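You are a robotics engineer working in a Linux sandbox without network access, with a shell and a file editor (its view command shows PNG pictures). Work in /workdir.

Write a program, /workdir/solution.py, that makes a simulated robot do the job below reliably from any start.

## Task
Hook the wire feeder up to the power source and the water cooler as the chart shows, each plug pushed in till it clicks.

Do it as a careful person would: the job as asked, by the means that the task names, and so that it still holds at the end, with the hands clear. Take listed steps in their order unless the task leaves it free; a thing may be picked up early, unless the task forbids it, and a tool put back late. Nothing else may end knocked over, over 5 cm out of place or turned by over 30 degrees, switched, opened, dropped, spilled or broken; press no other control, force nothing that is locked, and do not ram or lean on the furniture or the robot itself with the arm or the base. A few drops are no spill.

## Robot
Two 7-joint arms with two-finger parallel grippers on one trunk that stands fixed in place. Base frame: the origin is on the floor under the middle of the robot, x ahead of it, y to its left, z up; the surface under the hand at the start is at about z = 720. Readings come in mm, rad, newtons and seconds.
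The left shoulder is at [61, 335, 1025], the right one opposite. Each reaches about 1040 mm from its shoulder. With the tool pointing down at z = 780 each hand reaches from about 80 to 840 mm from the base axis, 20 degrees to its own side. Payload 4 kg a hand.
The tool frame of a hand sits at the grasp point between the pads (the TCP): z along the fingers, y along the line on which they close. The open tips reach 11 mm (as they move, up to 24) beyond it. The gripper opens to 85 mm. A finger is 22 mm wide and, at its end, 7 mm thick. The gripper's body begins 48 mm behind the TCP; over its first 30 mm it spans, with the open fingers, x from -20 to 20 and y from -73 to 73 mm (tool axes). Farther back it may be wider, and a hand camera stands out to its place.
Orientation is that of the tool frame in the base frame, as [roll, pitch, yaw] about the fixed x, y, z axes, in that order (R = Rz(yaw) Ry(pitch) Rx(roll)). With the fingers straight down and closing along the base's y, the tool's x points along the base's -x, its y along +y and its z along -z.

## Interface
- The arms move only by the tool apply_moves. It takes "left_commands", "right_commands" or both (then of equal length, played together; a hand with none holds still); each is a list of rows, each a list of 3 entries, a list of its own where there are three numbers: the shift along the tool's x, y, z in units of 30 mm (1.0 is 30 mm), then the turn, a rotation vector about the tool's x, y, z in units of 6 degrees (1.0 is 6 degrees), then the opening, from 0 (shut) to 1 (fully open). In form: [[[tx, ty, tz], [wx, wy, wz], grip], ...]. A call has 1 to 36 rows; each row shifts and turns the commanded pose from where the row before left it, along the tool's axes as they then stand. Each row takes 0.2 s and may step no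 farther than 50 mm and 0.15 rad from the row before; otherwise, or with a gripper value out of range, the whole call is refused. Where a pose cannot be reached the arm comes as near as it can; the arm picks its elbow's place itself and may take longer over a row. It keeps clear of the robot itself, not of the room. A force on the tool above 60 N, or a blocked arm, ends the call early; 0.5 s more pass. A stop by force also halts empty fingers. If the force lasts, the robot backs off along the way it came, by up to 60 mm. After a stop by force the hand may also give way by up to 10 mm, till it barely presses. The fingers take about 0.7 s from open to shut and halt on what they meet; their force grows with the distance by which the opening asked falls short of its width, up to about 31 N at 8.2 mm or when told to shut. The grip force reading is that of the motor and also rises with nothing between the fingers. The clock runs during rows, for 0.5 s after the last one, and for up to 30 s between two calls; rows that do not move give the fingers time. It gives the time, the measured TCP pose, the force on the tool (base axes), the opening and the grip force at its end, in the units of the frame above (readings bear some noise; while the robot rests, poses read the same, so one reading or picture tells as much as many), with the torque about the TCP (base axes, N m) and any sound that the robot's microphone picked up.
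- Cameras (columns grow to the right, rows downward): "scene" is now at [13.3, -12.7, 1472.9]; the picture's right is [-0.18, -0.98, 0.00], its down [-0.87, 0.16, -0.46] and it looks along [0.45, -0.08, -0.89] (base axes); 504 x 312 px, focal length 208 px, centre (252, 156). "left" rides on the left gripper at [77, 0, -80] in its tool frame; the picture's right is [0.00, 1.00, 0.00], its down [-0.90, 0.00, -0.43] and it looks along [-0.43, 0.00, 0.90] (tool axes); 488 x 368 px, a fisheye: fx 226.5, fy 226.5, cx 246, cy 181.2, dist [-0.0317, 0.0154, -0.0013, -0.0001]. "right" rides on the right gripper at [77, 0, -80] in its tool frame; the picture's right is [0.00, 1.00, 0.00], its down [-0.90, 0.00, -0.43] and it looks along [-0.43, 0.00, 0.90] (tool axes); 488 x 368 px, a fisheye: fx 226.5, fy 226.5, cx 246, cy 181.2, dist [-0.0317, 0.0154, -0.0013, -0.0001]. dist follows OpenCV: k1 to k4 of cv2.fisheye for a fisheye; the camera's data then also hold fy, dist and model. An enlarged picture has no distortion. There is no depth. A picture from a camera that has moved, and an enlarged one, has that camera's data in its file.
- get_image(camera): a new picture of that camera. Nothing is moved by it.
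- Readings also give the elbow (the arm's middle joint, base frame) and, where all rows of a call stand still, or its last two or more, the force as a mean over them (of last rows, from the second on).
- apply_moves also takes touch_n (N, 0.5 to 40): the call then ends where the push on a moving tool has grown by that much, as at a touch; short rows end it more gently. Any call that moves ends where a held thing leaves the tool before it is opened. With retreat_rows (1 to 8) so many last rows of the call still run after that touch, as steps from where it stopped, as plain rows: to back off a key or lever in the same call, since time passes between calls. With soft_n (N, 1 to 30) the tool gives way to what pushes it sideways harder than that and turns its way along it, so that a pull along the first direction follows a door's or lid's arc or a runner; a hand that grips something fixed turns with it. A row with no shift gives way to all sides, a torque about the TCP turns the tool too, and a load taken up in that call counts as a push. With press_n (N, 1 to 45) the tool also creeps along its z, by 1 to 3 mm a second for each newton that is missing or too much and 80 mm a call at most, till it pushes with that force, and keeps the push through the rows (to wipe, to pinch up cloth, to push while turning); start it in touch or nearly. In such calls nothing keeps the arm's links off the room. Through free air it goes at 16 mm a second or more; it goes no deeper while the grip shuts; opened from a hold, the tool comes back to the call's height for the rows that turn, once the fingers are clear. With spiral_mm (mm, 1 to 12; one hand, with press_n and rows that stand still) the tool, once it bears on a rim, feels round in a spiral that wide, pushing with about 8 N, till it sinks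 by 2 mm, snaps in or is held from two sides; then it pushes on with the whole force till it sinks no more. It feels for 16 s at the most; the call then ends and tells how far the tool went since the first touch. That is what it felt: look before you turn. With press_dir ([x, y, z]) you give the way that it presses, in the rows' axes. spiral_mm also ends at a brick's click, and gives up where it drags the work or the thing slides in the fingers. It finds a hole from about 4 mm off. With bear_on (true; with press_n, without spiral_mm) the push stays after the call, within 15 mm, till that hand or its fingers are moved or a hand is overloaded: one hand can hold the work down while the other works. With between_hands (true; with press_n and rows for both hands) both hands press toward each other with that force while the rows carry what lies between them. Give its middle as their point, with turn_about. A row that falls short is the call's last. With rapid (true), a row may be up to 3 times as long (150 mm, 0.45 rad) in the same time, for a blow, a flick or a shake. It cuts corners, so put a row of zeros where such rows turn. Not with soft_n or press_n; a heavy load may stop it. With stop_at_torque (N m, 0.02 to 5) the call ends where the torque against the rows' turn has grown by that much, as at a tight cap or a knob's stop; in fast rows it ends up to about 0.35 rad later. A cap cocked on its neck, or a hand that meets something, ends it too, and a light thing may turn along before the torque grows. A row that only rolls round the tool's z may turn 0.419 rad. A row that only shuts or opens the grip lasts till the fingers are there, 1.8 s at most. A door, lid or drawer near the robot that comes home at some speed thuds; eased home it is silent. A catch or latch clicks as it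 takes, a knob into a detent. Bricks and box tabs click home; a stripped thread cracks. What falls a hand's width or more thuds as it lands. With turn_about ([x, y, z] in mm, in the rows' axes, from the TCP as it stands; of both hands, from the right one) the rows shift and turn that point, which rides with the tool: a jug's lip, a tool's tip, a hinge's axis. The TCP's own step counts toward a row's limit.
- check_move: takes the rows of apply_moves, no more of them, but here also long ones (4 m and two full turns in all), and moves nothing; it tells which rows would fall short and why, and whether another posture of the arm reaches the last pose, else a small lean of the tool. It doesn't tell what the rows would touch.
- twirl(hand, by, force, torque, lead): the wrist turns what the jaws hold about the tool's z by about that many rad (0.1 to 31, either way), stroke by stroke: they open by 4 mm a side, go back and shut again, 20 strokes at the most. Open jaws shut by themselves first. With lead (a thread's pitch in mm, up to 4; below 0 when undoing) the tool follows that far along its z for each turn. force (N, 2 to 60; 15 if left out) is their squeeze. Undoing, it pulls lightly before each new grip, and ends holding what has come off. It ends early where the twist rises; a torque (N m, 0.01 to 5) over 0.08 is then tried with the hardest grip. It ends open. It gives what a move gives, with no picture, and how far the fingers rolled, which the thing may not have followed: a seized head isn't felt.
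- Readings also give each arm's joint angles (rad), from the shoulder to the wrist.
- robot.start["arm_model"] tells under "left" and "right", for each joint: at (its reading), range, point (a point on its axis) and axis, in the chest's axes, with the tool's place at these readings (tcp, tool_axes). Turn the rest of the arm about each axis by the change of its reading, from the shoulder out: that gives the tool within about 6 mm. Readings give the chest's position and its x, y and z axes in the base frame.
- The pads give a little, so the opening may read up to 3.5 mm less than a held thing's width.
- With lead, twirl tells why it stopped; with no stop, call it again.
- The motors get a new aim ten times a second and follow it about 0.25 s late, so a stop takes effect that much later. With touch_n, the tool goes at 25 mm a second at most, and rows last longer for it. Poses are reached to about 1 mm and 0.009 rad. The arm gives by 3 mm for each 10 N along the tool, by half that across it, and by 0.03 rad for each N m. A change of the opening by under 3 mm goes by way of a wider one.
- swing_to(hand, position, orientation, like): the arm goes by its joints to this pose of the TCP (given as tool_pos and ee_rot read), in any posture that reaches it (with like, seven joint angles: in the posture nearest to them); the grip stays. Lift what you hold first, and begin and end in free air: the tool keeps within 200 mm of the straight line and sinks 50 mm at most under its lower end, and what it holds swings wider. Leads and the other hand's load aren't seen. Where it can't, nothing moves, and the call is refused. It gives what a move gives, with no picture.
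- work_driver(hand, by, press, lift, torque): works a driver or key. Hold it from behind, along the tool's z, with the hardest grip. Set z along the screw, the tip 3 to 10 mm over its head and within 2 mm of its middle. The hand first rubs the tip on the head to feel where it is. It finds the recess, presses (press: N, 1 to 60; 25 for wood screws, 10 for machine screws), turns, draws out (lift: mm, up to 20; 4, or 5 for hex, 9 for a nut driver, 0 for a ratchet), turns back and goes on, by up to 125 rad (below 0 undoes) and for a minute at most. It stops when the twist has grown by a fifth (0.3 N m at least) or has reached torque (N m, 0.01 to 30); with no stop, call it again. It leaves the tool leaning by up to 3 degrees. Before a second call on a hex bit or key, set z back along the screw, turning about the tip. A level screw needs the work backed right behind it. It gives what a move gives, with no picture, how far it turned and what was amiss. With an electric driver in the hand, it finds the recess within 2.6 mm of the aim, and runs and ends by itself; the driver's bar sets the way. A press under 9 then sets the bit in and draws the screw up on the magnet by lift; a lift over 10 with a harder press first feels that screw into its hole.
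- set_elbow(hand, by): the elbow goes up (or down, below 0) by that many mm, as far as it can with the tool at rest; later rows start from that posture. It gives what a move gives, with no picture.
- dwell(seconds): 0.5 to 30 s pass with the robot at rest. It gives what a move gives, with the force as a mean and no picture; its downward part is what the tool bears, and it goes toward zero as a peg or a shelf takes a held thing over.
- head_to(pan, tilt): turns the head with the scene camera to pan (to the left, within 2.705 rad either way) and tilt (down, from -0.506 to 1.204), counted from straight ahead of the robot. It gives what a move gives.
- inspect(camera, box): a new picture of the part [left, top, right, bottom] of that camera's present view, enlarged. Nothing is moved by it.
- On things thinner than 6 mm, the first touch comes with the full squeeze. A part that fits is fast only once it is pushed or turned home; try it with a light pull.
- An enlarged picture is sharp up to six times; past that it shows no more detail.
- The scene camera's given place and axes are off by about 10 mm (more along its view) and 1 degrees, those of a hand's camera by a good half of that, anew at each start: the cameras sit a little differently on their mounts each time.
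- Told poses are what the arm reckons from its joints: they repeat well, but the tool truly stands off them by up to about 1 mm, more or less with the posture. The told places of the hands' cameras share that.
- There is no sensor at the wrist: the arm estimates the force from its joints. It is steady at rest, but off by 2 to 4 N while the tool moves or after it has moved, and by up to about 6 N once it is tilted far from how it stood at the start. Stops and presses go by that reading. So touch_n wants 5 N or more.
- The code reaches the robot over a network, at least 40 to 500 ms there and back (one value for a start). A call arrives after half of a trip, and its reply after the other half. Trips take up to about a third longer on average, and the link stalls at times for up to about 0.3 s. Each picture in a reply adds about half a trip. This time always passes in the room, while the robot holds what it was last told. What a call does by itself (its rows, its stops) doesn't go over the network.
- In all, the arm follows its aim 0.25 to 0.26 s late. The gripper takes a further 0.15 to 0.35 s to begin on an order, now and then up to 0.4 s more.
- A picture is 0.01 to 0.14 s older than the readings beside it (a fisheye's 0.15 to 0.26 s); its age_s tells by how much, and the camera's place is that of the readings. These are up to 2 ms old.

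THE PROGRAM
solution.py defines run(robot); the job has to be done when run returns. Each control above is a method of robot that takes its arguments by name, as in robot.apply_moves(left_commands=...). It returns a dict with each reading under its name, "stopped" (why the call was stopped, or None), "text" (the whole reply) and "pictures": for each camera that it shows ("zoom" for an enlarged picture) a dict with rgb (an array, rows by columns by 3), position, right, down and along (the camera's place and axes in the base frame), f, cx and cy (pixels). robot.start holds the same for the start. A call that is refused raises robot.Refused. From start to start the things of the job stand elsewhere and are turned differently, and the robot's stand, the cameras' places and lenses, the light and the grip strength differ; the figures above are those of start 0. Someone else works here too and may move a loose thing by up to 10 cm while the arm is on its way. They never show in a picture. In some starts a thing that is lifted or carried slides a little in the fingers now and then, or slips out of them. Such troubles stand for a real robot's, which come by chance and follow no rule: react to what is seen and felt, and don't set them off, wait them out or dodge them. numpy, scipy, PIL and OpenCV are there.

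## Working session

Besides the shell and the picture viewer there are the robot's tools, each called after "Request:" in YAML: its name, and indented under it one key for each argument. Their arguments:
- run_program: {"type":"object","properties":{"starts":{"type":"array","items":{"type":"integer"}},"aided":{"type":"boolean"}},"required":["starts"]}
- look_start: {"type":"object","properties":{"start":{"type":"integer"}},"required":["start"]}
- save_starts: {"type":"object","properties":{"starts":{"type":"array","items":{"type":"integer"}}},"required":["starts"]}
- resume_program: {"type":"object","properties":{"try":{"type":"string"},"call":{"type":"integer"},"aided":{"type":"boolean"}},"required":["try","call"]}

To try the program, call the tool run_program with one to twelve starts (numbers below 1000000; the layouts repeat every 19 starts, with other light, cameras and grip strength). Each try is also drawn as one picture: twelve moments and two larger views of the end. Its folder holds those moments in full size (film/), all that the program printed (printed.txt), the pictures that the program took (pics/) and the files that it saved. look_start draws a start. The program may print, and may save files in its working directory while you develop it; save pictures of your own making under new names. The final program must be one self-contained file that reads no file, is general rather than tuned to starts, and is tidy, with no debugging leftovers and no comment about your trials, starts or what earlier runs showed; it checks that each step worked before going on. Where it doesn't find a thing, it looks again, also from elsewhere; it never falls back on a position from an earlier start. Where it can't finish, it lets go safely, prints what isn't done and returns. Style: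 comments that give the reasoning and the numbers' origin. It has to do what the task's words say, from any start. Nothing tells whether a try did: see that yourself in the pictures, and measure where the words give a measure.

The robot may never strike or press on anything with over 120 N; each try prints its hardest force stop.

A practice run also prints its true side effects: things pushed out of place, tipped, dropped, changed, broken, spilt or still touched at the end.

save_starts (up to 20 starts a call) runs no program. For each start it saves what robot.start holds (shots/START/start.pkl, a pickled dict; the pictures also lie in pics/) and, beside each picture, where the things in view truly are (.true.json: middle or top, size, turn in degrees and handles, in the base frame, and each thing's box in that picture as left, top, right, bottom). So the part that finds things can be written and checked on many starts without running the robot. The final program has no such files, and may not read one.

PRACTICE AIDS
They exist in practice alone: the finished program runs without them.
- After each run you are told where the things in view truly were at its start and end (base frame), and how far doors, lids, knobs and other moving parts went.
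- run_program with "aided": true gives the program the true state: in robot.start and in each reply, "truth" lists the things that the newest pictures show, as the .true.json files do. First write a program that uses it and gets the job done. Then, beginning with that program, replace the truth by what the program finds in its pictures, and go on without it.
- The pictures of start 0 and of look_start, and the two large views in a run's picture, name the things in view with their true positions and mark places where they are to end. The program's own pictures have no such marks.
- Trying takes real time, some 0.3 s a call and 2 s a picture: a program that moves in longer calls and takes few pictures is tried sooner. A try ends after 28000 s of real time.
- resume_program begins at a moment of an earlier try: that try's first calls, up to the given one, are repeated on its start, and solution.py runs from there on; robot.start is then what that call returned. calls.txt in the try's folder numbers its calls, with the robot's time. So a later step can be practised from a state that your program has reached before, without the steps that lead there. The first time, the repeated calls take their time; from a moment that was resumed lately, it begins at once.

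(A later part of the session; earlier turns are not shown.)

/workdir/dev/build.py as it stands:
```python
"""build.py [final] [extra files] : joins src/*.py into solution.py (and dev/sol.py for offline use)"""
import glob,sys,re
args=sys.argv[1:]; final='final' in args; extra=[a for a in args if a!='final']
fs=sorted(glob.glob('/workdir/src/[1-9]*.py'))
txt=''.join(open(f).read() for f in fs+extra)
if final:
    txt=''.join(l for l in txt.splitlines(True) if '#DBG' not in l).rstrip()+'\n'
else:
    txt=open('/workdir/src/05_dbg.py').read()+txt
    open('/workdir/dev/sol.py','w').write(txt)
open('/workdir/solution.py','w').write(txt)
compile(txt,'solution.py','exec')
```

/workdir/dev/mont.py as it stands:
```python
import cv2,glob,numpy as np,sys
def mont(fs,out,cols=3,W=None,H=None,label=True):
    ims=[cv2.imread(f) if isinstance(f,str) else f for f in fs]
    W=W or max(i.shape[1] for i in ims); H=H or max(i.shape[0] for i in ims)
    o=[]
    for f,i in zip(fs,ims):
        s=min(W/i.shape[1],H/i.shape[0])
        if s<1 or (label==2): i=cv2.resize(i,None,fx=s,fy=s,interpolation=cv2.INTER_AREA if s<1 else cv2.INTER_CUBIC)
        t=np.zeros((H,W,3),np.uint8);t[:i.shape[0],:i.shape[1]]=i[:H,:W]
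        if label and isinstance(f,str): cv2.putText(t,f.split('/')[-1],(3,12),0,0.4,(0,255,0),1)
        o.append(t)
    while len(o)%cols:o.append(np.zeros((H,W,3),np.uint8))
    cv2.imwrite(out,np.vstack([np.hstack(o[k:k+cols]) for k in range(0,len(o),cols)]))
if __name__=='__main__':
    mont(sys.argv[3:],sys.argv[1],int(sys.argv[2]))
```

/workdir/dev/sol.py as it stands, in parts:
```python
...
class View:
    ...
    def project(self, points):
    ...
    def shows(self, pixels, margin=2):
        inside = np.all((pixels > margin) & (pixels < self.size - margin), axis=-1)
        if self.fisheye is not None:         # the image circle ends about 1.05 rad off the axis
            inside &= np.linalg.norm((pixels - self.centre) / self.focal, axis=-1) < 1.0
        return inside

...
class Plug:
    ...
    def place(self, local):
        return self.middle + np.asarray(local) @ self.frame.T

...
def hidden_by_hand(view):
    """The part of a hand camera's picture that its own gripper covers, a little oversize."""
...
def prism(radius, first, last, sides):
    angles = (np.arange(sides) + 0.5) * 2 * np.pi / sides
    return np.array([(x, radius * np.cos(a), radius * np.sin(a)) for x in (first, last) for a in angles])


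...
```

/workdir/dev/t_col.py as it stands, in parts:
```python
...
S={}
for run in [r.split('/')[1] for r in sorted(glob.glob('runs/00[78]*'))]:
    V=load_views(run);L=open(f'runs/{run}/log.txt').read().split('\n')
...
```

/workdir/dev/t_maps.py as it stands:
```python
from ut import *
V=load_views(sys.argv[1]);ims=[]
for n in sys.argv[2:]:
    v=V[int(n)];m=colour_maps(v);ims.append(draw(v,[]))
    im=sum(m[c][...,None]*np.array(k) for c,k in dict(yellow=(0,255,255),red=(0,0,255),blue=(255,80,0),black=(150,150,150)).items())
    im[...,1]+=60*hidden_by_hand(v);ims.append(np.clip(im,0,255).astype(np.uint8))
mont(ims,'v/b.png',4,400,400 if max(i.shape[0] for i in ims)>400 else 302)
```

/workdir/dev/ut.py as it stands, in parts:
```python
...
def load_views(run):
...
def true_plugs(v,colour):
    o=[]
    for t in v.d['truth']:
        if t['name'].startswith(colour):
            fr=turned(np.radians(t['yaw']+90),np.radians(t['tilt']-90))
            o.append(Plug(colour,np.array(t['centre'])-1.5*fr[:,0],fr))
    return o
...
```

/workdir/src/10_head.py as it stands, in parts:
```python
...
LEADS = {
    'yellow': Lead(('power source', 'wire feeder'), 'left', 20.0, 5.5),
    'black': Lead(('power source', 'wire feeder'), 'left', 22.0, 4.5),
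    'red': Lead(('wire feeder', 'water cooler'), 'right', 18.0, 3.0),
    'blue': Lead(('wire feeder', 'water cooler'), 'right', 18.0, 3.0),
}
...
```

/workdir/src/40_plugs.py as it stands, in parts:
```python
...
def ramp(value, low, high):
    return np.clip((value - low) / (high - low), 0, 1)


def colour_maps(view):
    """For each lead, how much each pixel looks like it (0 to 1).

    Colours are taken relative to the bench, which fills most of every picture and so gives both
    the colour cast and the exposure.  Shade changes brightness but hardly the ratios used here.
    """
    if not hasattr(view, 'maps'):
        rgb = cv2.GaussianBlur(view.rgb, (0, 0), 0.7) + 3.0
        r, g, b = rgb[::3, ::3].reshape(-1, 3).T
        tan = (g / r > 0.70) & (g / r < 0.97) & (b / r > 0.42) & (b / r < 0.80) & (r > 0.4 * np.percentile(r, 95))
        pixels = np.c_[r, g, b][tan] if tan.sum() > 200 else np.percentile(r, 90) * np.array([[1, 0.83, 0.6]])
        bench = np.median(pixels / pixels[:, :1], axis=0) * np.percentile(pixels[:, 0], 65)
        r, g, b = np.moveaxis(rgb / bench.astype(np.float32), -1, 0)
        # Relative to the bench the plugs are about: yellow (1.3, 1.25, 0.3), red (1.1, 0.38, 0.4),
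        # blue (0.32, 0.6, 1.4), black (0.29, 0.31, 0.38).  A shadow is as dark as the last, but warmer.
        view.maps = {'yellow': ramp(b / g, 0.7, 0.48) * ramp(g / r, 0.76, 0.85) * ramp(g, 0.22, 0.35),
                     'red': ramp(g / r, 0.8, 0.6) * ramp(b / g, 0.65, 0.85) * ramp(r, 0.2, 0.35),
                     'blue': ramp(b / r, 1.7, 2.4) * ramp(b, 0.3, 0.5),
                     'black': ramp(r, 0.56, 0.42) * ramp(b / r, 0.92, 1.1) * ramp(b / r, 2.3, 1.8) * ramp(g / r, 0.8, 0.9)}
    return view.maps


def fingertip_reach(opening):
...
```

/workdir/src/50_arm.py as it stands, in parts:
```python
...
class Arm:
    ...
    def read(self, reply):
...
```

```bash
cd /workdir && grep -v "      mv\|      view" runs/010_start16/log.txt | cut -c1-170 | head -120
```

```text
swung left [-1.35  0.23 -1.36  1.68 -2.92 -1.42 -0.04] 14.3 None
swung right [-1.34  0.23 -1.36  1.68 -2.91 -1.42 -0.04] 32.4 None
survey left [-3.86  2.29 11.39 -0.    0.   -0.01] 33 [(array([564.01, 255.29, 770.36]), -0.06586027580286113), (array([564.07, -44.41, 770.36]), 0.03203672341299098)]
   found yellow 1.11 0.93 [487.27 188.06 729.36] [-7.79 -1.05] ERR [-1.7 -0.2 -0.7  0.2 -1. ]
   found yellow 1.06 0.97 [464.22  34.64 730.67] [-8.3  -1.02] ERR [-1.9  0.4  0.6 -0.3 -1. ]
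   found black 0.9 0.84 [509.62 266.55 731.51] [-15.59  -1.17] ERR [-2.4 -0.1  0.5  0.4 -1.2]
   found red 1.11 0.78 [ 415.9  -159.53  720.46] [-1.62 -2.96] ERR [ 0.5 -5.5 -8.5 -1.6 -3. ]
   found red 0.8 0.78 [ 415.84 -158.98  721.24] [-0.89 -1.78] ERR [ 0.2 -5.  -7.8 -0.9 -1.8]
   found red 0.75 0.15 [ 356.38 -157.26  735.01] [176.66  -3.12] ERR [ 58.9   6.7   9.2 176.7  -3.1]
   found red 0.69 0.17 [ 358.83 -130.81  777.38] [-172.65   -0.77] ERR [  53.1  -30.3   49.1 -172.7   -0.8]
   found red 0.68 0.09 [ 327.35 -172.86  728.25] [-139.49   -6.62] ERR [  79.2  -43.2    8.9 -139.5   -6.6]
   found blue 1.19 0.78 [ 384.02 -102.31  721.31] [14.63  4.48] ERR [-3.8 -4.6 -7.4  2.6  4.5]
connect yellow wire feeder False
   close yellow 0.93 [465.05  35.26 730.37] [-8.37  0.11] ERR [-1.1  1.1  0.4 -0.4  0.1]
   grasp [463.35  35.52 747.19] [-8.37  5.84 -0.  ] 36.0 0.0 54
   held yellow 0.92 [-1.05 -0.21  1.28] -0.52 ERR [-2.1 -0.   1.5 -0.4 -0.4]
   depth 0.66
   depth 13.27 True
   gap wire feeder yellow 0.02 0.66 ERR [-1.   0.6  0.4  0.4  1. ]
   found yellow 1.26 0.93 [488.34 195.04 732.34] [-2.33  0.87] ERR [-2.6 -0.1  1.4  0.7  0.9]
   found yellow 1.15 0.76 [542.71  60.43 771.51] [2.44 2.54] ERR [-1.2  0.5  1.6  2.4  3.5]
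   found black 0.92 0.85 [509.37 266.51 731.27] [-16.12  -0.66] ERR [-2.7 -0.2  0.2 -0.1 -0.7]
   found red 1.07 0.72 [ 415.16 -158.51  721.23] [-0.51 -1.27] ERR [-0.6 -4.5 -7.8 -0.5 -1.3]
   found red 0.74 0.77 [ 415.08 -157.67  722.27] [0.75 0.5 ] ERR [-1.  -3.7 -6.7  0.8  0.5]
   found red 0.72 0.16 [ 347.12 -161.25  732.26] [-172.59   -6.22] ERR [  68.5   -1.7   10.7 -172.6   -6.2]
   found red 0.65 0.15 [ 382.98 -129.63  771.61] [ 8.29 -9.36] ERR [-35.7  29.3  37.    8.3  -9.4]
   found red 0.64 0.13 [ 326.04 -176.95  726.29] [-131.01   -5.52] ERR [  76.3  -52.8    5.  -131.    -5.5]
   found blue 1.21 0.83 [ 383.07 -101.23  722.75] [17.23  9.37] ERR [-5.  -3.1 -5.5  5.2  9.4]
connect yellow power source False
   close yellow 0.74 [490.41 196.22 730.36] [-2.99  0.09] ERR [-0.7  1.2 -0.6  0.   0.1]
   grasp [488.69 196.31 747.19] [-2.99  5.82  0.  ] 36.0 0.0 54
   held yellow 0.74 [-2.24 -0.19  3.16] -0.42 ERR [-2.6  0.2  1.9  0.3 -0.7]
   held yellow 0.7 [0.36 0.17 0.2 ] 0.04 ERR [-2.8  0.1  2.  -0.1 -0.1]
   depth -2.03
   depth 12.64 True
   gap power source yellow -0.02 0.62 ERR [-1.  -0.1 -0.6  0.2  1. ]
   found yellow 1.22 0.69 [543.4  214.76 772.71] [-0.17  3.54] ERR [-0.5 -0.2  1.7 -0.2  4.5]
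   found yellow 1.13 0.69 [542.72  60.05 771.12] [ 1.31 -0.46] ERR [-1.3  0.1  1.1  1.3  0.5]
   found black 1.1 0.86 [509.88 266.18 732.08] [-15.04  -0.08] ERR [-2.1 -0.4  1.1  1.  -0.1]
   found red 1.09 0.78 [ 415.67 -156.65  723.92] [ 0.38 -0.06] ERR [-0.3 -2.6 -5.1  0.4 -0.1]
   found red 0.85 0.79 [ 416.25 -156.4   724.37] [4.84 5.79] ERR [-0.4 -2.4 -4.6  4.8  5.8]
   found red 0.76 0.27 [ 357.94 -157.49  737.43] [179.26  10.58] ERR [ 58.6   4.2  -2.4 179.3  10.6]
   found red 0.67 0.16 [ 328.03 -175.37  732.04] [-129.31    5.43] ERR [  72.2  -54.5   -4.3 -129.3    5.4]
   found red 0.63 0.17 [ 355.49 -133.46  773.48] [-170.82   -1.81] ERR [  55.   -29.9   46.2 -170.8   -1.8]
   found blue 1.19 0.82 [ 383.7  -100.52  724.67] [16.22  7.52] ERR [-3.7 -2.7 -3.9  4.2  7.5]
connect black power source False
   close black 0.84 [510.27 266.31 731.24] [-16.22  -0.05] ERR [-1.7 -0.2  0.2 -0.2 -0. ]
   grasp [509.79 271.68 750.8 ] [-16.22   5.73 -14.32] 38.0 2.5 23
   held black 0.63 [0.54 0.   0.38] 0.05 ERR [-0.8  0.   0.1  0.1 -0. ]
   depth 6.1
   depth 14.04 True
   gap power source black -2.6 0.72 ERR [ 1.7  0.1  1.3 -0.2 -1. ]
   found yellow 1.23 0.72 [542.68 215.12 772.82] [0.24 7.47] ERR [-1.1  0.1  2.   0.2  8.5]
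   found yellow 1.17 0.66 [544.32  59.92 770.02] [1.26 0.14] ERR [ 0.3 -0.1  0.   1.3  1.1]
   found black 1.11 0.77 [544.6  294.34 770.34] [-5.18  6.17] ERR [ 0.8 -0.6  1.3 -5.2  5.2]
   found black 0.86 0.76 [545.35 295.53 769.35] [-1.7   3.14] ERR [ 1.3  0.6  0.3 -1.7  2.1]
   found black 0.63 0.5 [428.09 -28.01 727.58] [-16.71   1.59] ERR [-0.7 -1.2 -3.4  0.3  1.6]
   found red 1.09 0.77 [ 416.09 -159.69  721.06] [-2.27 -3.19] ERR [ 0.8 -5.7 -7.9 -2.3 -3.2]
   found red 0.75 0.77 [ 415.94 -158.88  722.08] [-1.52 -2.42] ERR [ 0.4 -4.9 -6.9 -1.5 -2.4]
   found red 0.73 0.26 [ 357.11 -158.26  736.99] [173.14  18.5 ] ERR [ 57.5  11.  -11.  173.1  18.5]
   found red 0.68 0.1 [ 331.78 -172.17  727.91] [-146.74   -9.77] ERR [  79.4  -30.9   12.7 -146.7   -9.8]
   found red 0.64 0.17 [ 354.07 -132.88  775.76] [-168.97   -1.21] ERR [  55.7  -32.6   48.  -169.    -1.2]
   found blue 1.19 0.77 [ 384.27 -102.03  722.58] [16.12  7.92] ERR [-3.9 -4.3 -6.   4.1  7.9]
TROUBLE no loose plug is seen on the left
   found yellow 1.24 0.77 [542.95 215.24 771.82] [1.37 2.01] ERR [-1.   0.3  0.9  1.4  3. ]
   found yellow 1.09 0.72 [545.28 211.2  763.78] [-2.38 -7.08] ERR [ 2.3 -3.7 -7.  -2.4 -6.1]
   found yellow 0.9 0.73 [545.52  55.42 766.9 ] [-3.23 -4.55] ERR [ 2.  -4.5 -3.  -3.2 -3.5]
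   found yellow 0.76 0.74 [548.93  48.88 761.22] [-1.76 -3.76] ERR [  5.8 -11.   -8.4  -1.8  -2.8]
   found yellow 0.72 0.61 [551.57  31.   745.88] [ -9.19 -10.01] ERR [ 16.1 -27.1 -22.   -9.2  -9. ]
   found black 1.17 0.8 [543.76 295.24 768.89] [ 0.07 -1.3 ] ERR [-0.2  0.2 -0.1  0.1 -2.3]
   found black 0.83 0.28 [425.44 -24.24 736.32] [-23.59 -15.72] ERR [ -5.6   1.1   4.   -6.6 -15.7]
   found black 0.64 0.38 [ 547.82 -186.7   784.59] [122.37 -11.36] ERR [-205.2  -15.    13.2  139.4  -11.4]
   found red 1.14 0.34 [ 401.09 -112.71  770.53] [ 0.46 -0.03] ERR [-14.6  41.4  41.5   0.5  -0. ]
   found red 1.07 0.3 [ 407.15 -130.77  750.81] [-1.15 -5.19] ERR [-11.2  23.   20.9  -1.2  -5.2]
   found red 1.04 0.43 [ 419.26 -168.22  711.5 ] [-5.76 -8.56] ERR [  7.2 -13.7 -16.7  -5.8  -8.6]
   found red 0.8 0.14 [ 349.19 -156.54  733.36] [174.78  -8.03] ERR [ 65.    8.5  13.6 174.8  -8. ]
   found red 0.75 0.17 [ 352.7  -139.17  754.48] [-179.01   -0.7 ] ERR [  62.7  -15.9   26.2 -179.    -0.7]
   found blue 1.24 0.38 [ 385.33 -106.56  717.42] [  4.44 -10.49] ERR [  0.7  -9.4 -11.7  -7.6 -10.5]
   found blue 1.21 0.28 [379.75 -85.59 745.28] [ 7.24 -6.59] ERR [-6.6 12.1 15.7 -4.8 -6.6]
   found blue 1.17 0.36 [377.7  -80.17 752.83] [  3.1  -12.19] ERR [-12.2  17.   22.   -8.9 -12.2]
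   found blue 0.64 0.19 [320.82 -99.7  727.88] [-176.03    6.47] ERR [ 64.7  -1.8  -8.5 172.    6.5]
TROUBLE no loose plug is seen on the left
   found yellow 1.16 0.78 [543.1  213.93 772.72] [-5.52  7.2 ] ERR [-0.6 -1.1  1.8 -5.5  8.2]
   found yellow 1.16 0.8 [538.59  63.6  777.92] [ -4.16 -12.71] ERR [ -7.3   3.1   6.5  -4.2 -11.7]
   found yellow 1.09 0.43 [557.49  44.59 741.55] [-0.33 -6.33] ERR [ 16.6 -15.3 -26.8  -0.3  -5.3]
   found yellow 0.65 0.74 [544.14 214.21 772.14] [-4.17  4.88] ERR [ 0.3 -0.8  1.1 -4.2  5.9]
   found black 1.09 0.7 [545.03 295.26 769.65] [-4.27  5.16] ERR [ 1.1  0.3  0.6 -4.3  4.2]
   found black 0.81 0.7 [545.12 295.37 769.51] [-3.86  4.58] ERR [ 1.1  0.4  0.4 -3.9  3.6]
   found red 1.22 0.62 [ 415.72 -155.71  725.42] [2.07 1.5 ] ERR [-0.4 -1.7 -3.6  2.1  1.5]
   found red 1.2 0.61 [ 413.12 -152.07  734.33] [ -4.94 -14.2 ] ERR [ -4.3   1.6   4.4  -4.9 -14.2]
   found red 0.83 0.16 [ 354.91 -160.56  731.84] [178.84  -1.04] ERR [ 60.9   7.8   4.  178.8  -1. ]
   found red 0.73 0.11 [ 327.66 -172.88  732.16] [-152.24   -0.42] ERR [  86.9  -24.4    3.8 -152.2   -0.4]
   found red 0.69 0.12 [ 366.04 -131.23  767.51] [175.64  -1.38] ERR [ 50.6 -18.9  39.7 175.6  -1.4]
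   found blue 1.23 0.76 [384.81 -98.28 726.81] [11.84 -1.15] ERR [-1.4 -1.  -2.2 -0.2 -1.1]
   found blue 0.66 0.25 [ 351.82 -111.18  731.54] [-168.01   17.95] ERR [ 35.4   6.6  -8.9 180.   18. ]
   found blue 0.65 0.18 [ 290.23 -110.29  730.32] [-162.54    2.62] ERR [  95.3  -16.1   -3.1 -174.5    2.6]
TROUBLE no loose plug is seen on the left
   found yellow 1.21 0.74 [542.08 215.15 773.15] [0.4  6.11] ERR [-1.7  0.2  2.3  0.4  7.1]
   found yellow 1.2 0.69 [543.03  60.23 770.41] [ 1.13 -1.07] ERR [-1.   0.2  0.4  1.1 -0.1]
   found black 1.1 0.75 [544.23 294.79 770.51] [-4.78  6.45] ERR [ 0.4 -0.2  1.5 -4.8  5.4]
   found black 0.88 0.76 [545.13 296.24 769.28] [-0.46  2.7 ] ERR [ 1.1  1.3  0.2 -0.5  1.7]
   found black 0.63 0.49 [427.6  -27.39 728.05] [-16.57   1.4 ] ERR [-1.3 -0.8 -2.9  0.4  1.4]
   found red 1.1 0.65 [ 416.04 -159.19  720.76] [-3.44 -5.51] ERR [ 1.1 -5.2 -8.2 -3.4 -5.5]
   found red 0.71 0.22 [ 341.64 -163.11  728.24] [43.44 11.51] ERR [-59.2  44.5  11.5  43.4  11.5]
   found red 0.7 0.64 [ 416.7  -159.1   720.81] [3.19 3.22] ERR [-0.  -5.2 -8.2  3.2  3.2]
   found red 0.63 0.17 [ 354.73 -133.36  773.93] [-170.78   -1.17] ERR [  56.2  -30.2   46.1 -170.8   -1.2]
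   found blue 1.19 0.79 [ 384.   -102.47  721.02] [17.76  9.81] ERR [-4.9 -4.5 -7.3  5.8  9.8]
TROUBLE no loose plug is seen on the left
   found yellow 1.24 0.77 [542.87 215.14 771.44] [1.75 2.52] ERR [-1.1  0.2  0.5  1.7  3.5]
   found yellow 1.06 0.73 [545.15 210.98 763.32] [-2.31 -6.55] ERR [ 2.2 -4.  -7.5 -2.3 -5.6]
   found yellow 0.87 0.82 [545.7   54.95 765.79] [-2.86 -6.15] ERR [ 2.4 -4.9 -4.  -2.9 -5.2]
   found yellow 0.74 0.8 [547.28  51.82 763.06] [-2.24 -5.82] ERR [ 4.3 -8.1 -6.5 -2.2 -4.8]
   found yellow 0.65 0.72 [551.23  32.31 746.5 ] [-16.15 -16.94] ERR [ 20.9 -23.8 -19.2 -16.2 -15.9]
   found black 1.18 0.81 [543.68 295.29 769.35] [-0.3   0.41] ERR [-0.3  0.3  0.4 -0.3 -0.6]
   found black 0.84 0.26 [427.84 -28.2  728.81] [-21.33 -10.95] ERR [ -0.2  -1.5  -2.3  -4.3 -10.9]
   found black 0.69 0.24 [417.75  -8.61 765.31] [-28.76 -25.37] ERR [-31.6   9.9  23.3 -11.8 -25.4]
   found black 0.63 0.41 [ 548.12 -185.97  786.55] [122.38 -21.5 ] ERR [-204.6  -14.9  -21.3  139.4  -21.5]
   found red 1.13 0.33 [ 401.69 -112.7   769.85] [-6.1  -8.16] ERR [-24.2  39.3  38.1  -6.1  -8.2]
   found red 1.07 0.22 [ 409.55 -134.68  745.3 ] [-0.59  1.53] ERR [-6.2 19.3 16.5 -0.6  1.5]
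   found red 1.05 0.4 [ 419.29 -166.06  713.28] [-5.24 -8.46] ERR [  6.6 -11.6 -15.   -5.2  -8.5]
```

```bash
cd /workdir && grep -n "view\|connect\|TROUBLE" runs/010_start16/log.txt | sed -n 10,45p | tr '\n' ' ' | sed 's/  */ /g'; python3 dev/t_maps.py 010_start16 13 14 31 32
```

```text
23: view 10 25: view 11 27: view 12 30: view 13 32: view 14 42:connect yellow wire feeder False 44: view 15 51: view 16 61: view 17 64: view 18 66: view 19 76:connect yellow power source False 78: view 20 85: view 21 88: view 22 98: view 23 101: view 24 103: view 25 113:connect black power source False 115: view 26 122: view 27 133: view 28 136: view 29 138: view 30 150:TROUBLE no loose plug is seen on the left 153: view 31 155: view 32 173:TROUBLE no loose plug is seen on the left 176: view 33 178: view 34 193:TROUBLE no loose plug is seen on the left 196: view 35 198: view 36 209:TROUBLE no loose plug is seen on the left 212: view 37 214: view 38 
```

View /workdir/v/b.png

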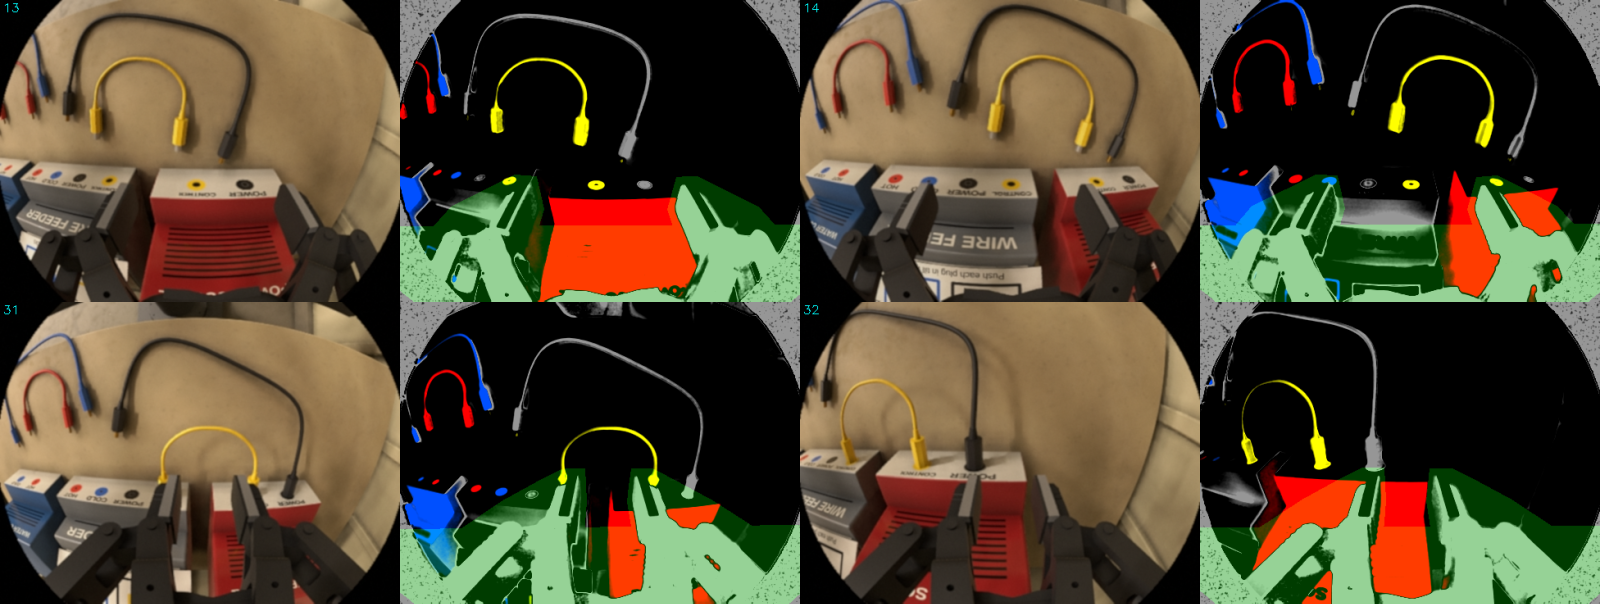

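```bash
cd /workdir && cat > dev/t_black.py <<'EOF'
from ut import *
import glob
A=[];B=[]
for run in [r.split('/')[1] for r in sorted(glob.glob('runs/00[78]*')+glob.glob('runs/01*'))]:
    V=load_views(run)
    for v in list(V.values())[:40]:
        if not hasattr(v,'side') or v.side!='left' or not v.machines: continue
        T={c:true_plugs(v,c) for c in LEADS}
        rgb = cv2.GaussianBlur(v.rgb, (0, 0), 0.7) + 3.0
        r, g, b = rgb[::3, ::3].reshape(-1, 3).T
        tan = (g / r > 0.70) & (g / r < 0.97) & (b / r > 0.42) & (b / r < 0.80) & (r > 0.4 * np.percentile(r, 95))
        pixels = np.c_[r, g, b][tan];bench = np.median(pixels / pixels[:, :1], axis=0) * np.percentile(pixels[:, 0], 65)
        q=rgb/bench
        def mask(p,rad,l):
            m=np.zeros(rgb.shape[:2],np.uint8);cv2.fillConvexPoly(m,cv2.convexHull(np.clip(v.project(p.place(prism(rad,-l,l,16))),-3000,3000).astype(np.int32)),1);return (m>0)&(hidden_by_hand(v)<.5)
        for c in T:
            for p in T[c]:
                if p.middle[2]>740 or not v.shows(v.project(p.middle),30): continue
                st=1 if v.fisheye is not None else 25
                if c=='black': A.append(q[mask(p,p.radius-3,17)][::st])
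                if c=='yellow': B.append(q[mask(p,p.radius+12,21)&~mask(p,p.radius+3.5,45)][::st])
A=np.vstack(A);B=np.vstack(B);print(len(A),len(B))
im=np.zeros((600,900,3),np.float32)
for Q,ch in((A,2),(B,1)):
    H=np.histogram2d(Q[:,0],Q[:,2]/Q[:,0],bins=[100,150],range=[[0,1],[.3,1.8]])[0]
    im[...,ch]=cv2.resize(np.log1p(H)*60,(900,600),interpolation=0)
im=np.clip(im,0,255).astype(np.uint8)
for k in range(1,10):cv2.line(im,(0,k*60),(900,k*60),(90,60,60));cv2.putText(im,f'r {k/10}',(0,k*60),0,.4,(255,255,255))
for k in range(4,18):cv2.line(im,((k-3)*60,0),((k-3)*60,600),(90,60,60));cv2.putText(im,f'{k/10}',((k-3)*60,12),0,.4,(255,255,255))
cv2.imwrite('v/a.png',im)
EOF
python3 dev/t_black.py
```

```text
21474 19353
```

View /workdir/v/a.png

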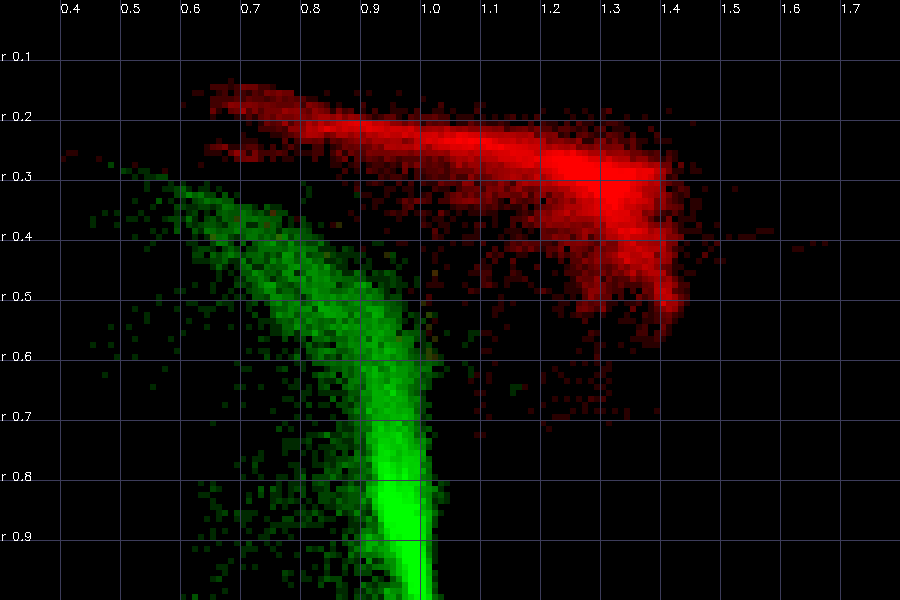

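```bash
cd /workdir && python3 - <<'EOF'
s=open('src/40_plugs.py').read()
old=s[s.index("        # Relative to the bench the plugs are about"):s.index("    return view.maps")]
new='''        # Relative to the bench the plugs are about: yellow (1.3, 1.25, 0.3), red (1.1, 0.38, 0.4),
        # blue (0.32, 0.6, 1.4), black (0.29, 0.31, 0.38).  Deep shade on the bench is as dark as the
        # last, but warmer; the limit runs midway between the colours measured on the two.
        dark = np.interp(b / r, [0.55, 0.8, 1.0, 1.15, 1.3], [0.2, 0.31, 0.41, 0.56, 0.62]).astype(np.float32)
        view.maps = {'yellow': ramp(b / g, 0.7, 0.48) * ramp(g / r, 0.76, 0.85) * ramp(g, 0.22, 0.35),
                     'red': ramp(g / r, 0.8, 0.6) * ramp(b / g, 0.65, 0.85) * ramp(r, 0.2, 0.35),
                     'blue': ramp(b / r, 1.7, 2.4) * ramp(b, 0.3, 0.5),
                     'black': ramp(r / dark, 1.15, 0.87) * ramp(b / r, 1.9, 1.55) * ramp(g / r, 0.7, 0.82)}
'''
open('src/40_plugs.py','w').write(s.replace(old,new))
EOF
python3 dev/build.py; grep -n -B9 -A9 "held" runs/010_start16/log.txt | grep -v found | cut -c1-200 | sed -n 1,50p; grep -A1 -B1 "held" runs/010_start16/log.txt | grep -v " mv" | cut -c1-150
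```

```text
43-      mv 73s l [463.   35.1 828.1] [-8.1  5.6 -0. ] F [ 2.4 -2.2  0.2] w 36.1   
44-      view 15
45-   close yellow 0.93 [465.05  35.26 730.37] [-8.37  0.11] ERR [-1.1  1.1  0.4 -0.4  0.1]
46-   grasp [463.35  35.52 747.19] [-8.37  5.84 -0.  ] 36.0 0.0 54
47-      mv 75s l [464.1  35.8 782.3] [-8.2  5.7 -0. ] F [ 2.1 -2.3 -0.1] w 36.1   
48-      mv 78s l [464.1  35.8 747.3] [-8.2  5.7 -0. ] F [ 1.8 -1.8  0.5] w 36.1 {'touch_n': 8}  
49-      mv 81s l [464.2  35.8 747.7] [-8.1  5.7 -0. ] F [ 1.4 -3.   0.2] w 20.5   
50-      mv 85s l [504.   60.2 787.6] [-0.1  5.7 -0.1] F [ 1.8 -1.3 -1.2] w 20.5 {'touch_n': 12}  
51-      view 16
52:   held yellow 0.92 [-1.05 -0.21  1.28] -0.52 ERR [-2.1 -0.   1.5 -0.4 -0.4]
53-      mv 88s l [524.5  61.  786. ] [ 0.5  5.7 -0.2] F [ 1.  -2.8  0.3] w 20.5   
54-      mv 90s l [529.8  60.5 786.9] [0.3 5.7 0. ] F [ 1.8 -2.3  1.3] w 20.5 {'touch_n': 7} stopped in row 8 (left hand): the force on the tool changed by as much as was asked; the c 
55-   depth 0.66
56:      mv 93s l [543.   60.2 787.9] [0.4 3.7 0.6] F [ 1.7 -2.9 -1.8] w 20.5 {'press_n': 18, 'press_dir': [-0.9949915604945694, -0.005092651025515039, 0.09982915130418725], 'spiral_mm': 5} stopped in
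57-   depth 13.27 True
58-      mv 95s l [543.1  60.2 788. ] [0.4 3.7 0.6] F [ 0.8 -3.2 -0.4] w 29.2   
59-      mv 97s l [543.3  60.5 850.2] [0.5 3.7 0.6] F [ 1.5 -2.6 -0.3] w 29.2   
60-      mv 98s l [538.7  60.5 851. ] [-0.1 -0.3 -0.1] F [ 1.  -3.6 -0.4] w 29.2   
61-      view 17
62-   gap wire feeder yellow 0.02 0.66 ERR [-1.   0.6  0.4  0.4  1. ]
63-      mv 101s l [455.1  46.4 941.2] [-0.1 -0.2 -0. ] F [ 1.8 -2.1 -0.7] w 29.2   
64-      view 18
65-      mv 103s l [454.4 226.  941.3] [-0.1 -0.2 -0.3] F [ 1.1 -1.1 -0.6] w 29.2   
--
77-      mv 108s l [486.4 195.3 828.1] [-2.4  6.2 -0. ] F [ 0.6 -2.2 -0.2] w 36.3   
78-      view 20
79-   close yellow 0.74 [490.41 196.22 730.36] [-2.99  0.09] ERR [-0.7  1.2 -0.6  0.   0.1]
80-   grasp [488.69 196.31 747.19] [-2.99  5.82  0.  ] 36.0 0.0 54
81-      mv 111s l [488.7 196.4 781.9] [-2.9  5.7 -0.1] F [ 1.6 -2.5  0.1] w 36.3   
82-      mv 114s l [488.3 196.  747. ] [-2.9  5.7 -0.1] F [ 2.  -2.1  0.6] w 36.3 {'touch_n': 8}  
83-      mv 116s l [488.5 196.2 747.4] [-2.9  5.7 -0.1] F [ 0.7 -0.8  0.6] w 22.1   
84-      mv 119s l [502.9 215.4 786.8] [-0.   5.3 -0.1] F [ 2.1 -2.6 -0.4] w 22.1 {'touch_n': 12}  
85-      view 21
86:   held yellow 0.74 [-2.24 -0.19  3.16] -0.42 ERR [-2.6  0.2  1.9  0.3 -0.7]
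87-      mv 121s l [505.1 215.2 784.7] [-0.5  5.9 -0.1] F [ 2.8 -2.2  0.2] w 22.1   
88-      view 22
89:   held yellow 0.7 [0.36 0.17 0.2 ] 0.04 ERR [-2.8  0.1  2.  -0.1 -0.1]
90-      mv 124s l [524.1 215.9 783.8] [-0.5  5.8 -0.1] F [ 0.8 -3.2 -0.3] w 22.1   
91-      mv 126s l [526.9 216.  784.1] [-0.6  5.8  0.1] F [ 0.9 -2.   0.1] w 22.1 {'touch_n': 7} stopped in row 7 (left hand): the force on the tool changed by as much as was asked; the c 
92-   depth -2.03
93:      mv 132s l [542.2 215.6 787.8] [-0.4  3.3  0.4] F [-1.  -3.  -0.3] w 22.1 {'press_n': 18, 'press_dir': [-0.9948594751508278, 0.009282445169326685, 0.10083878675538348], 'spiral_mm': 5} stopped
94-   depth 12.64 True
95-      mv 134s l [542.4 215.6 787.9] [-0.4  3.4  0.4] F [ 0.2 -1.6  0.3] w 31.3   
96-      mv 136s l [542.8 216.2 849.7] [-0.4  3.4  0.4] F [ 0.6 -2.6  0.3] w 31.3   
97-      mv 137s l [538.6 216.1 849.8] [ 0.1 -0.2 -0.2] F [ 1.7 -1.   0.1] w 31.3   
98-      view 23
99-   gap power source yellow -0.02 0.62 ERR [-1.  -0.1 -0.6  0.2  1. ]
100-      mv 140s l [454.7 226.3 940.2] [ 0.1 -0.1 -0.2] F [-0.8 -3.1  2.4] w 31.3   
101-      view 24
102-      mv 143s l [454.9  46.2 940.4] [ 0.1 -0.2 -0.2] F [ 2.  -1.1  0.8] w 31.3   
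      view 16
   held yellow 0.92 [-1.05 -0.21  1.28] -0.52 ERR [-2.1 -0.   1.5 -0.4 -0.4]
--
   depth 0.66
   depth 13.27 True
--
      view 21
   held yellow 0.74 [-2.24 -0.19  3.16] -0.42 ERR [-2.6  0.2  1.9  0.3 -0.7]
      view 22
   held yellow 0.7 [0.36 0.17 0.2 ] 0.04 ERR [-2.8  0.1  2.  -0.1 -0.1]
--
   depth -2.03
   depth 12.64 True
--
      view 27
   held black 0.63 [0.54 0.   0.38] 0.05 ERR [-0.8  0.   0.1  0.1 -0. ]
--
      view 55
   held red 0.88 [-1.84  2.24  1.39] -0.97 ERR [-2.4  2.2  2.2  0.2 -0.9]
      view 56
   held red 0.9 [-0.19 -0.59  0.69] 0.02 ERR [-2.9  1.7  2.4  0.2 -0.9]
--
   depth -1.13
   depth 12.86 True
--
      view 61
   held red 0.88 [-1.32  1.8   2.93] -1.17 ERR [-2.9  1.8  2.  -0.1 -1.1]
      view 62
   held red 0.9 [-0.16  0.05  0.3 ] -0.25 ERR [-3.2  1.5  2.4 -0.5 -1.3]
--
   depth -1.7
   depth 12.24 True
--
      view 67
   held blue 0.92 [-2.27  1.7   1.73] -1.0 ERR [-2.9  2.   2.2 -0.4 -1. ]
      view 68
   held blue 0.9 [-0.49  0.29  0.92] -0.15 ERR [-3.2  1.5  1.5  0.2 -1.3]
--
   depth -0.83
   depth 12.59 True
--
      view 73
   held blue 0.9 [ 0.09  1.61 -0.24] -1.56 ERR [-2.4  1.7  1.9 -0.4 -1.4]
--
   depth -2.02
   depth 12.36 True
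```

```bash
cd /workdir && grep -E "^survey|gap |close " runs/010_start16/log.txt | cut -c1-200; grep -A9 "connect red" runs/010_start16/log.txt | cut -c1-200 | head -24;  grep -m1 "sinks\|sank" runs/010_start16/log.txt; grep -c . runs/010_start16/calls.txt
```

```text
survey left [-3.86  2.29 11.39 -0.    0.   -0.01] 33 [(array([564.01, 255.29, 770.36]), -0.06586027580286113), (array([564.07, -44.41, 770.36]), 0.03203672341299098)]
   close yellow 0.93 [465.05  35.26 730.37] [-8.37  0.11] ERR [-1.1  1.1  0.4 -0.4  0.1]
   gap wire feeder yellow 0.02 0.66 ERR [-1.   0.6  0.4  0.4  1. ]
   close yellow 0.74 [490.41 196.22 730.36] [-2.99  0.09] ERR [-0.7  1.2 -0.6  0.   0.1]
   gap power source yellow -0.02 0.62 ERR [-1.  -0.1 -0.6  0.2  1. ]
   close black 0.84 [510.27 266.31 731.24] [-16.22  -0.05] ERR [-1.7 -0.2  0.2 -0.2 -0. ]
   gap power source black -2.6 0.72 ERR [ 1.7  0.1  1.3 -0.2 -1. ]
survey right [ 1.37 -1.44 -2.51  0.01  0.   -0.  ] 32 [(array([564.15, -43.33, 770.13]), 0.08879610376515576), (array([ 564.36, -343.38,  770.13]), 0.03894479491617399)]
   close red 0.95 [ 415.13 -151.96  729.35] [0.33 0.07] ERR [-0.9  2.   0.4  0.3  0.1]
   gap wire feeder red 0.32 0.74 ERR [-2.   2.1  0.2 -0.   0. ]
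   close red 0.93 [ 449.26 -336.09  729.35] [-41.62   0.11] ERR [-1.8  0.9 -0.6 -1.6  0.1]
   gap water cooler red -0.17 0.72 ERR [-1.5  1.4  0.1 -0.1 -0. ]
   close blue 0.95 [384.67 -95.59 729.36] [12.4   0.08] ERR [-1.   1.7  0.4  0.4  0.1]
   gap wire feeder blue 0.24 0.76 ERR [-1.   2.1  0.2 -0.2 -0. ]
   close blue 0.95 [ 450.16 -396.16  731.59] [-9.96  0.64] ERR [-3.1  1.3  2.6  0.   0.6]
   gap water cooler blue 0.4 0.78 ERR [-1.   2.1  0.2  0.3 -1. ]
connect red wire feeder False
      mv 272s r [ 413.6 -151.5  826.9] [ 0.6  6.  -0.1] F [-1.   0.8 -2. ] w 34.0   
      view 54
   close red 0.95 [ 415.13 -151.96  729.35] [0.33 0.07] ERR [-0.9  2.   0.4  0.3  0.1]
   grasp [ 413.31 -151.98  747.23] [0.33 5.8  0.  ] 34.0 0.0 54
      mv 274s r [ 414.5 -151.   780.6] [ 0.2  5.9 -0.1] F [-1.3  0.8 -1.2] w 34.0   
      mv 275s r [ 413.8 -152.   783.5] [ 0.1  6.  -0.1] F [-1.1  1.1 -1.6] w 34.0   
      mv 278s r [ 413.4 -152.1  747.6] [ 0.1  5.9 -0.1] F [-0.6  0.8 -0.6] w 34.0 {'touch_n': 8}  
      mv 280s r [ 413.6 -152.3  747.7] [ 0.1  6.  -0.1] F [-0.3  0.8 -0.4] w 18.4   
      mv 286s r [ 503.9 -149.   789.2] [ 0.1  6.  -0.1] F [-0.5  1.3 -1.9] w 18.4 {'touch_n': 12}  
--
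connect red water cooler False
      mv 311s r [ 447.2 -334.2  827.5] [-42.1   8.5  -0.1] F [-0.9  0.1 -2. ] w 34.5   
      view 60
   close red 0.93 [ 449.26 -336.09  729.35] [-41.62   0.11] ERR [-1.8  0.9 -0.6 -1.6  0.1]
   grasp [ 447.89 -334.87  747.24] [-41.62   5.84   0.  ] 34.0 0.0 54
      mv 314s r [ 447.8 -334.7  782.3] [-41.5   6.   -0. ] F [-0.6  0.5 -1. ] w 34.5   
      mv 317s r [ 447.9 -334.5  746.7] [-41.4   6.    0. ] F [ 0.6  0.2 -0.1] w 34.5 {'touch_n': 8}  
      mv 318s r [ 448.  -334.7  747.1] [-41.4   6.    0. ] F [ 0.5 -0.4  0.6] w 19.6   
      mv 324s r [ 503.6 -302.9  787.9] [-0.   6.  -0.2] F [ 0.  -0.3 -2.1] w 19.6 {'touch_n': 12}  
      view 61
      mv 93s l [543.   60.2 787.9] [0.4 3.7 0.6] F [ 1.7 -2.9 -1.8] w 20.5 {'press_n': 18, 'press_dir': [-0.9949915604945694, -0.005092651025515039, 0.09982915130418725], 'spiral_mm': 5} stopped in row 12 (left hand): it sank and bears again, or is held from two sides; the com the left tool went since the first touch: [9.5, -0.3, 0.6] heard: snap
434
```

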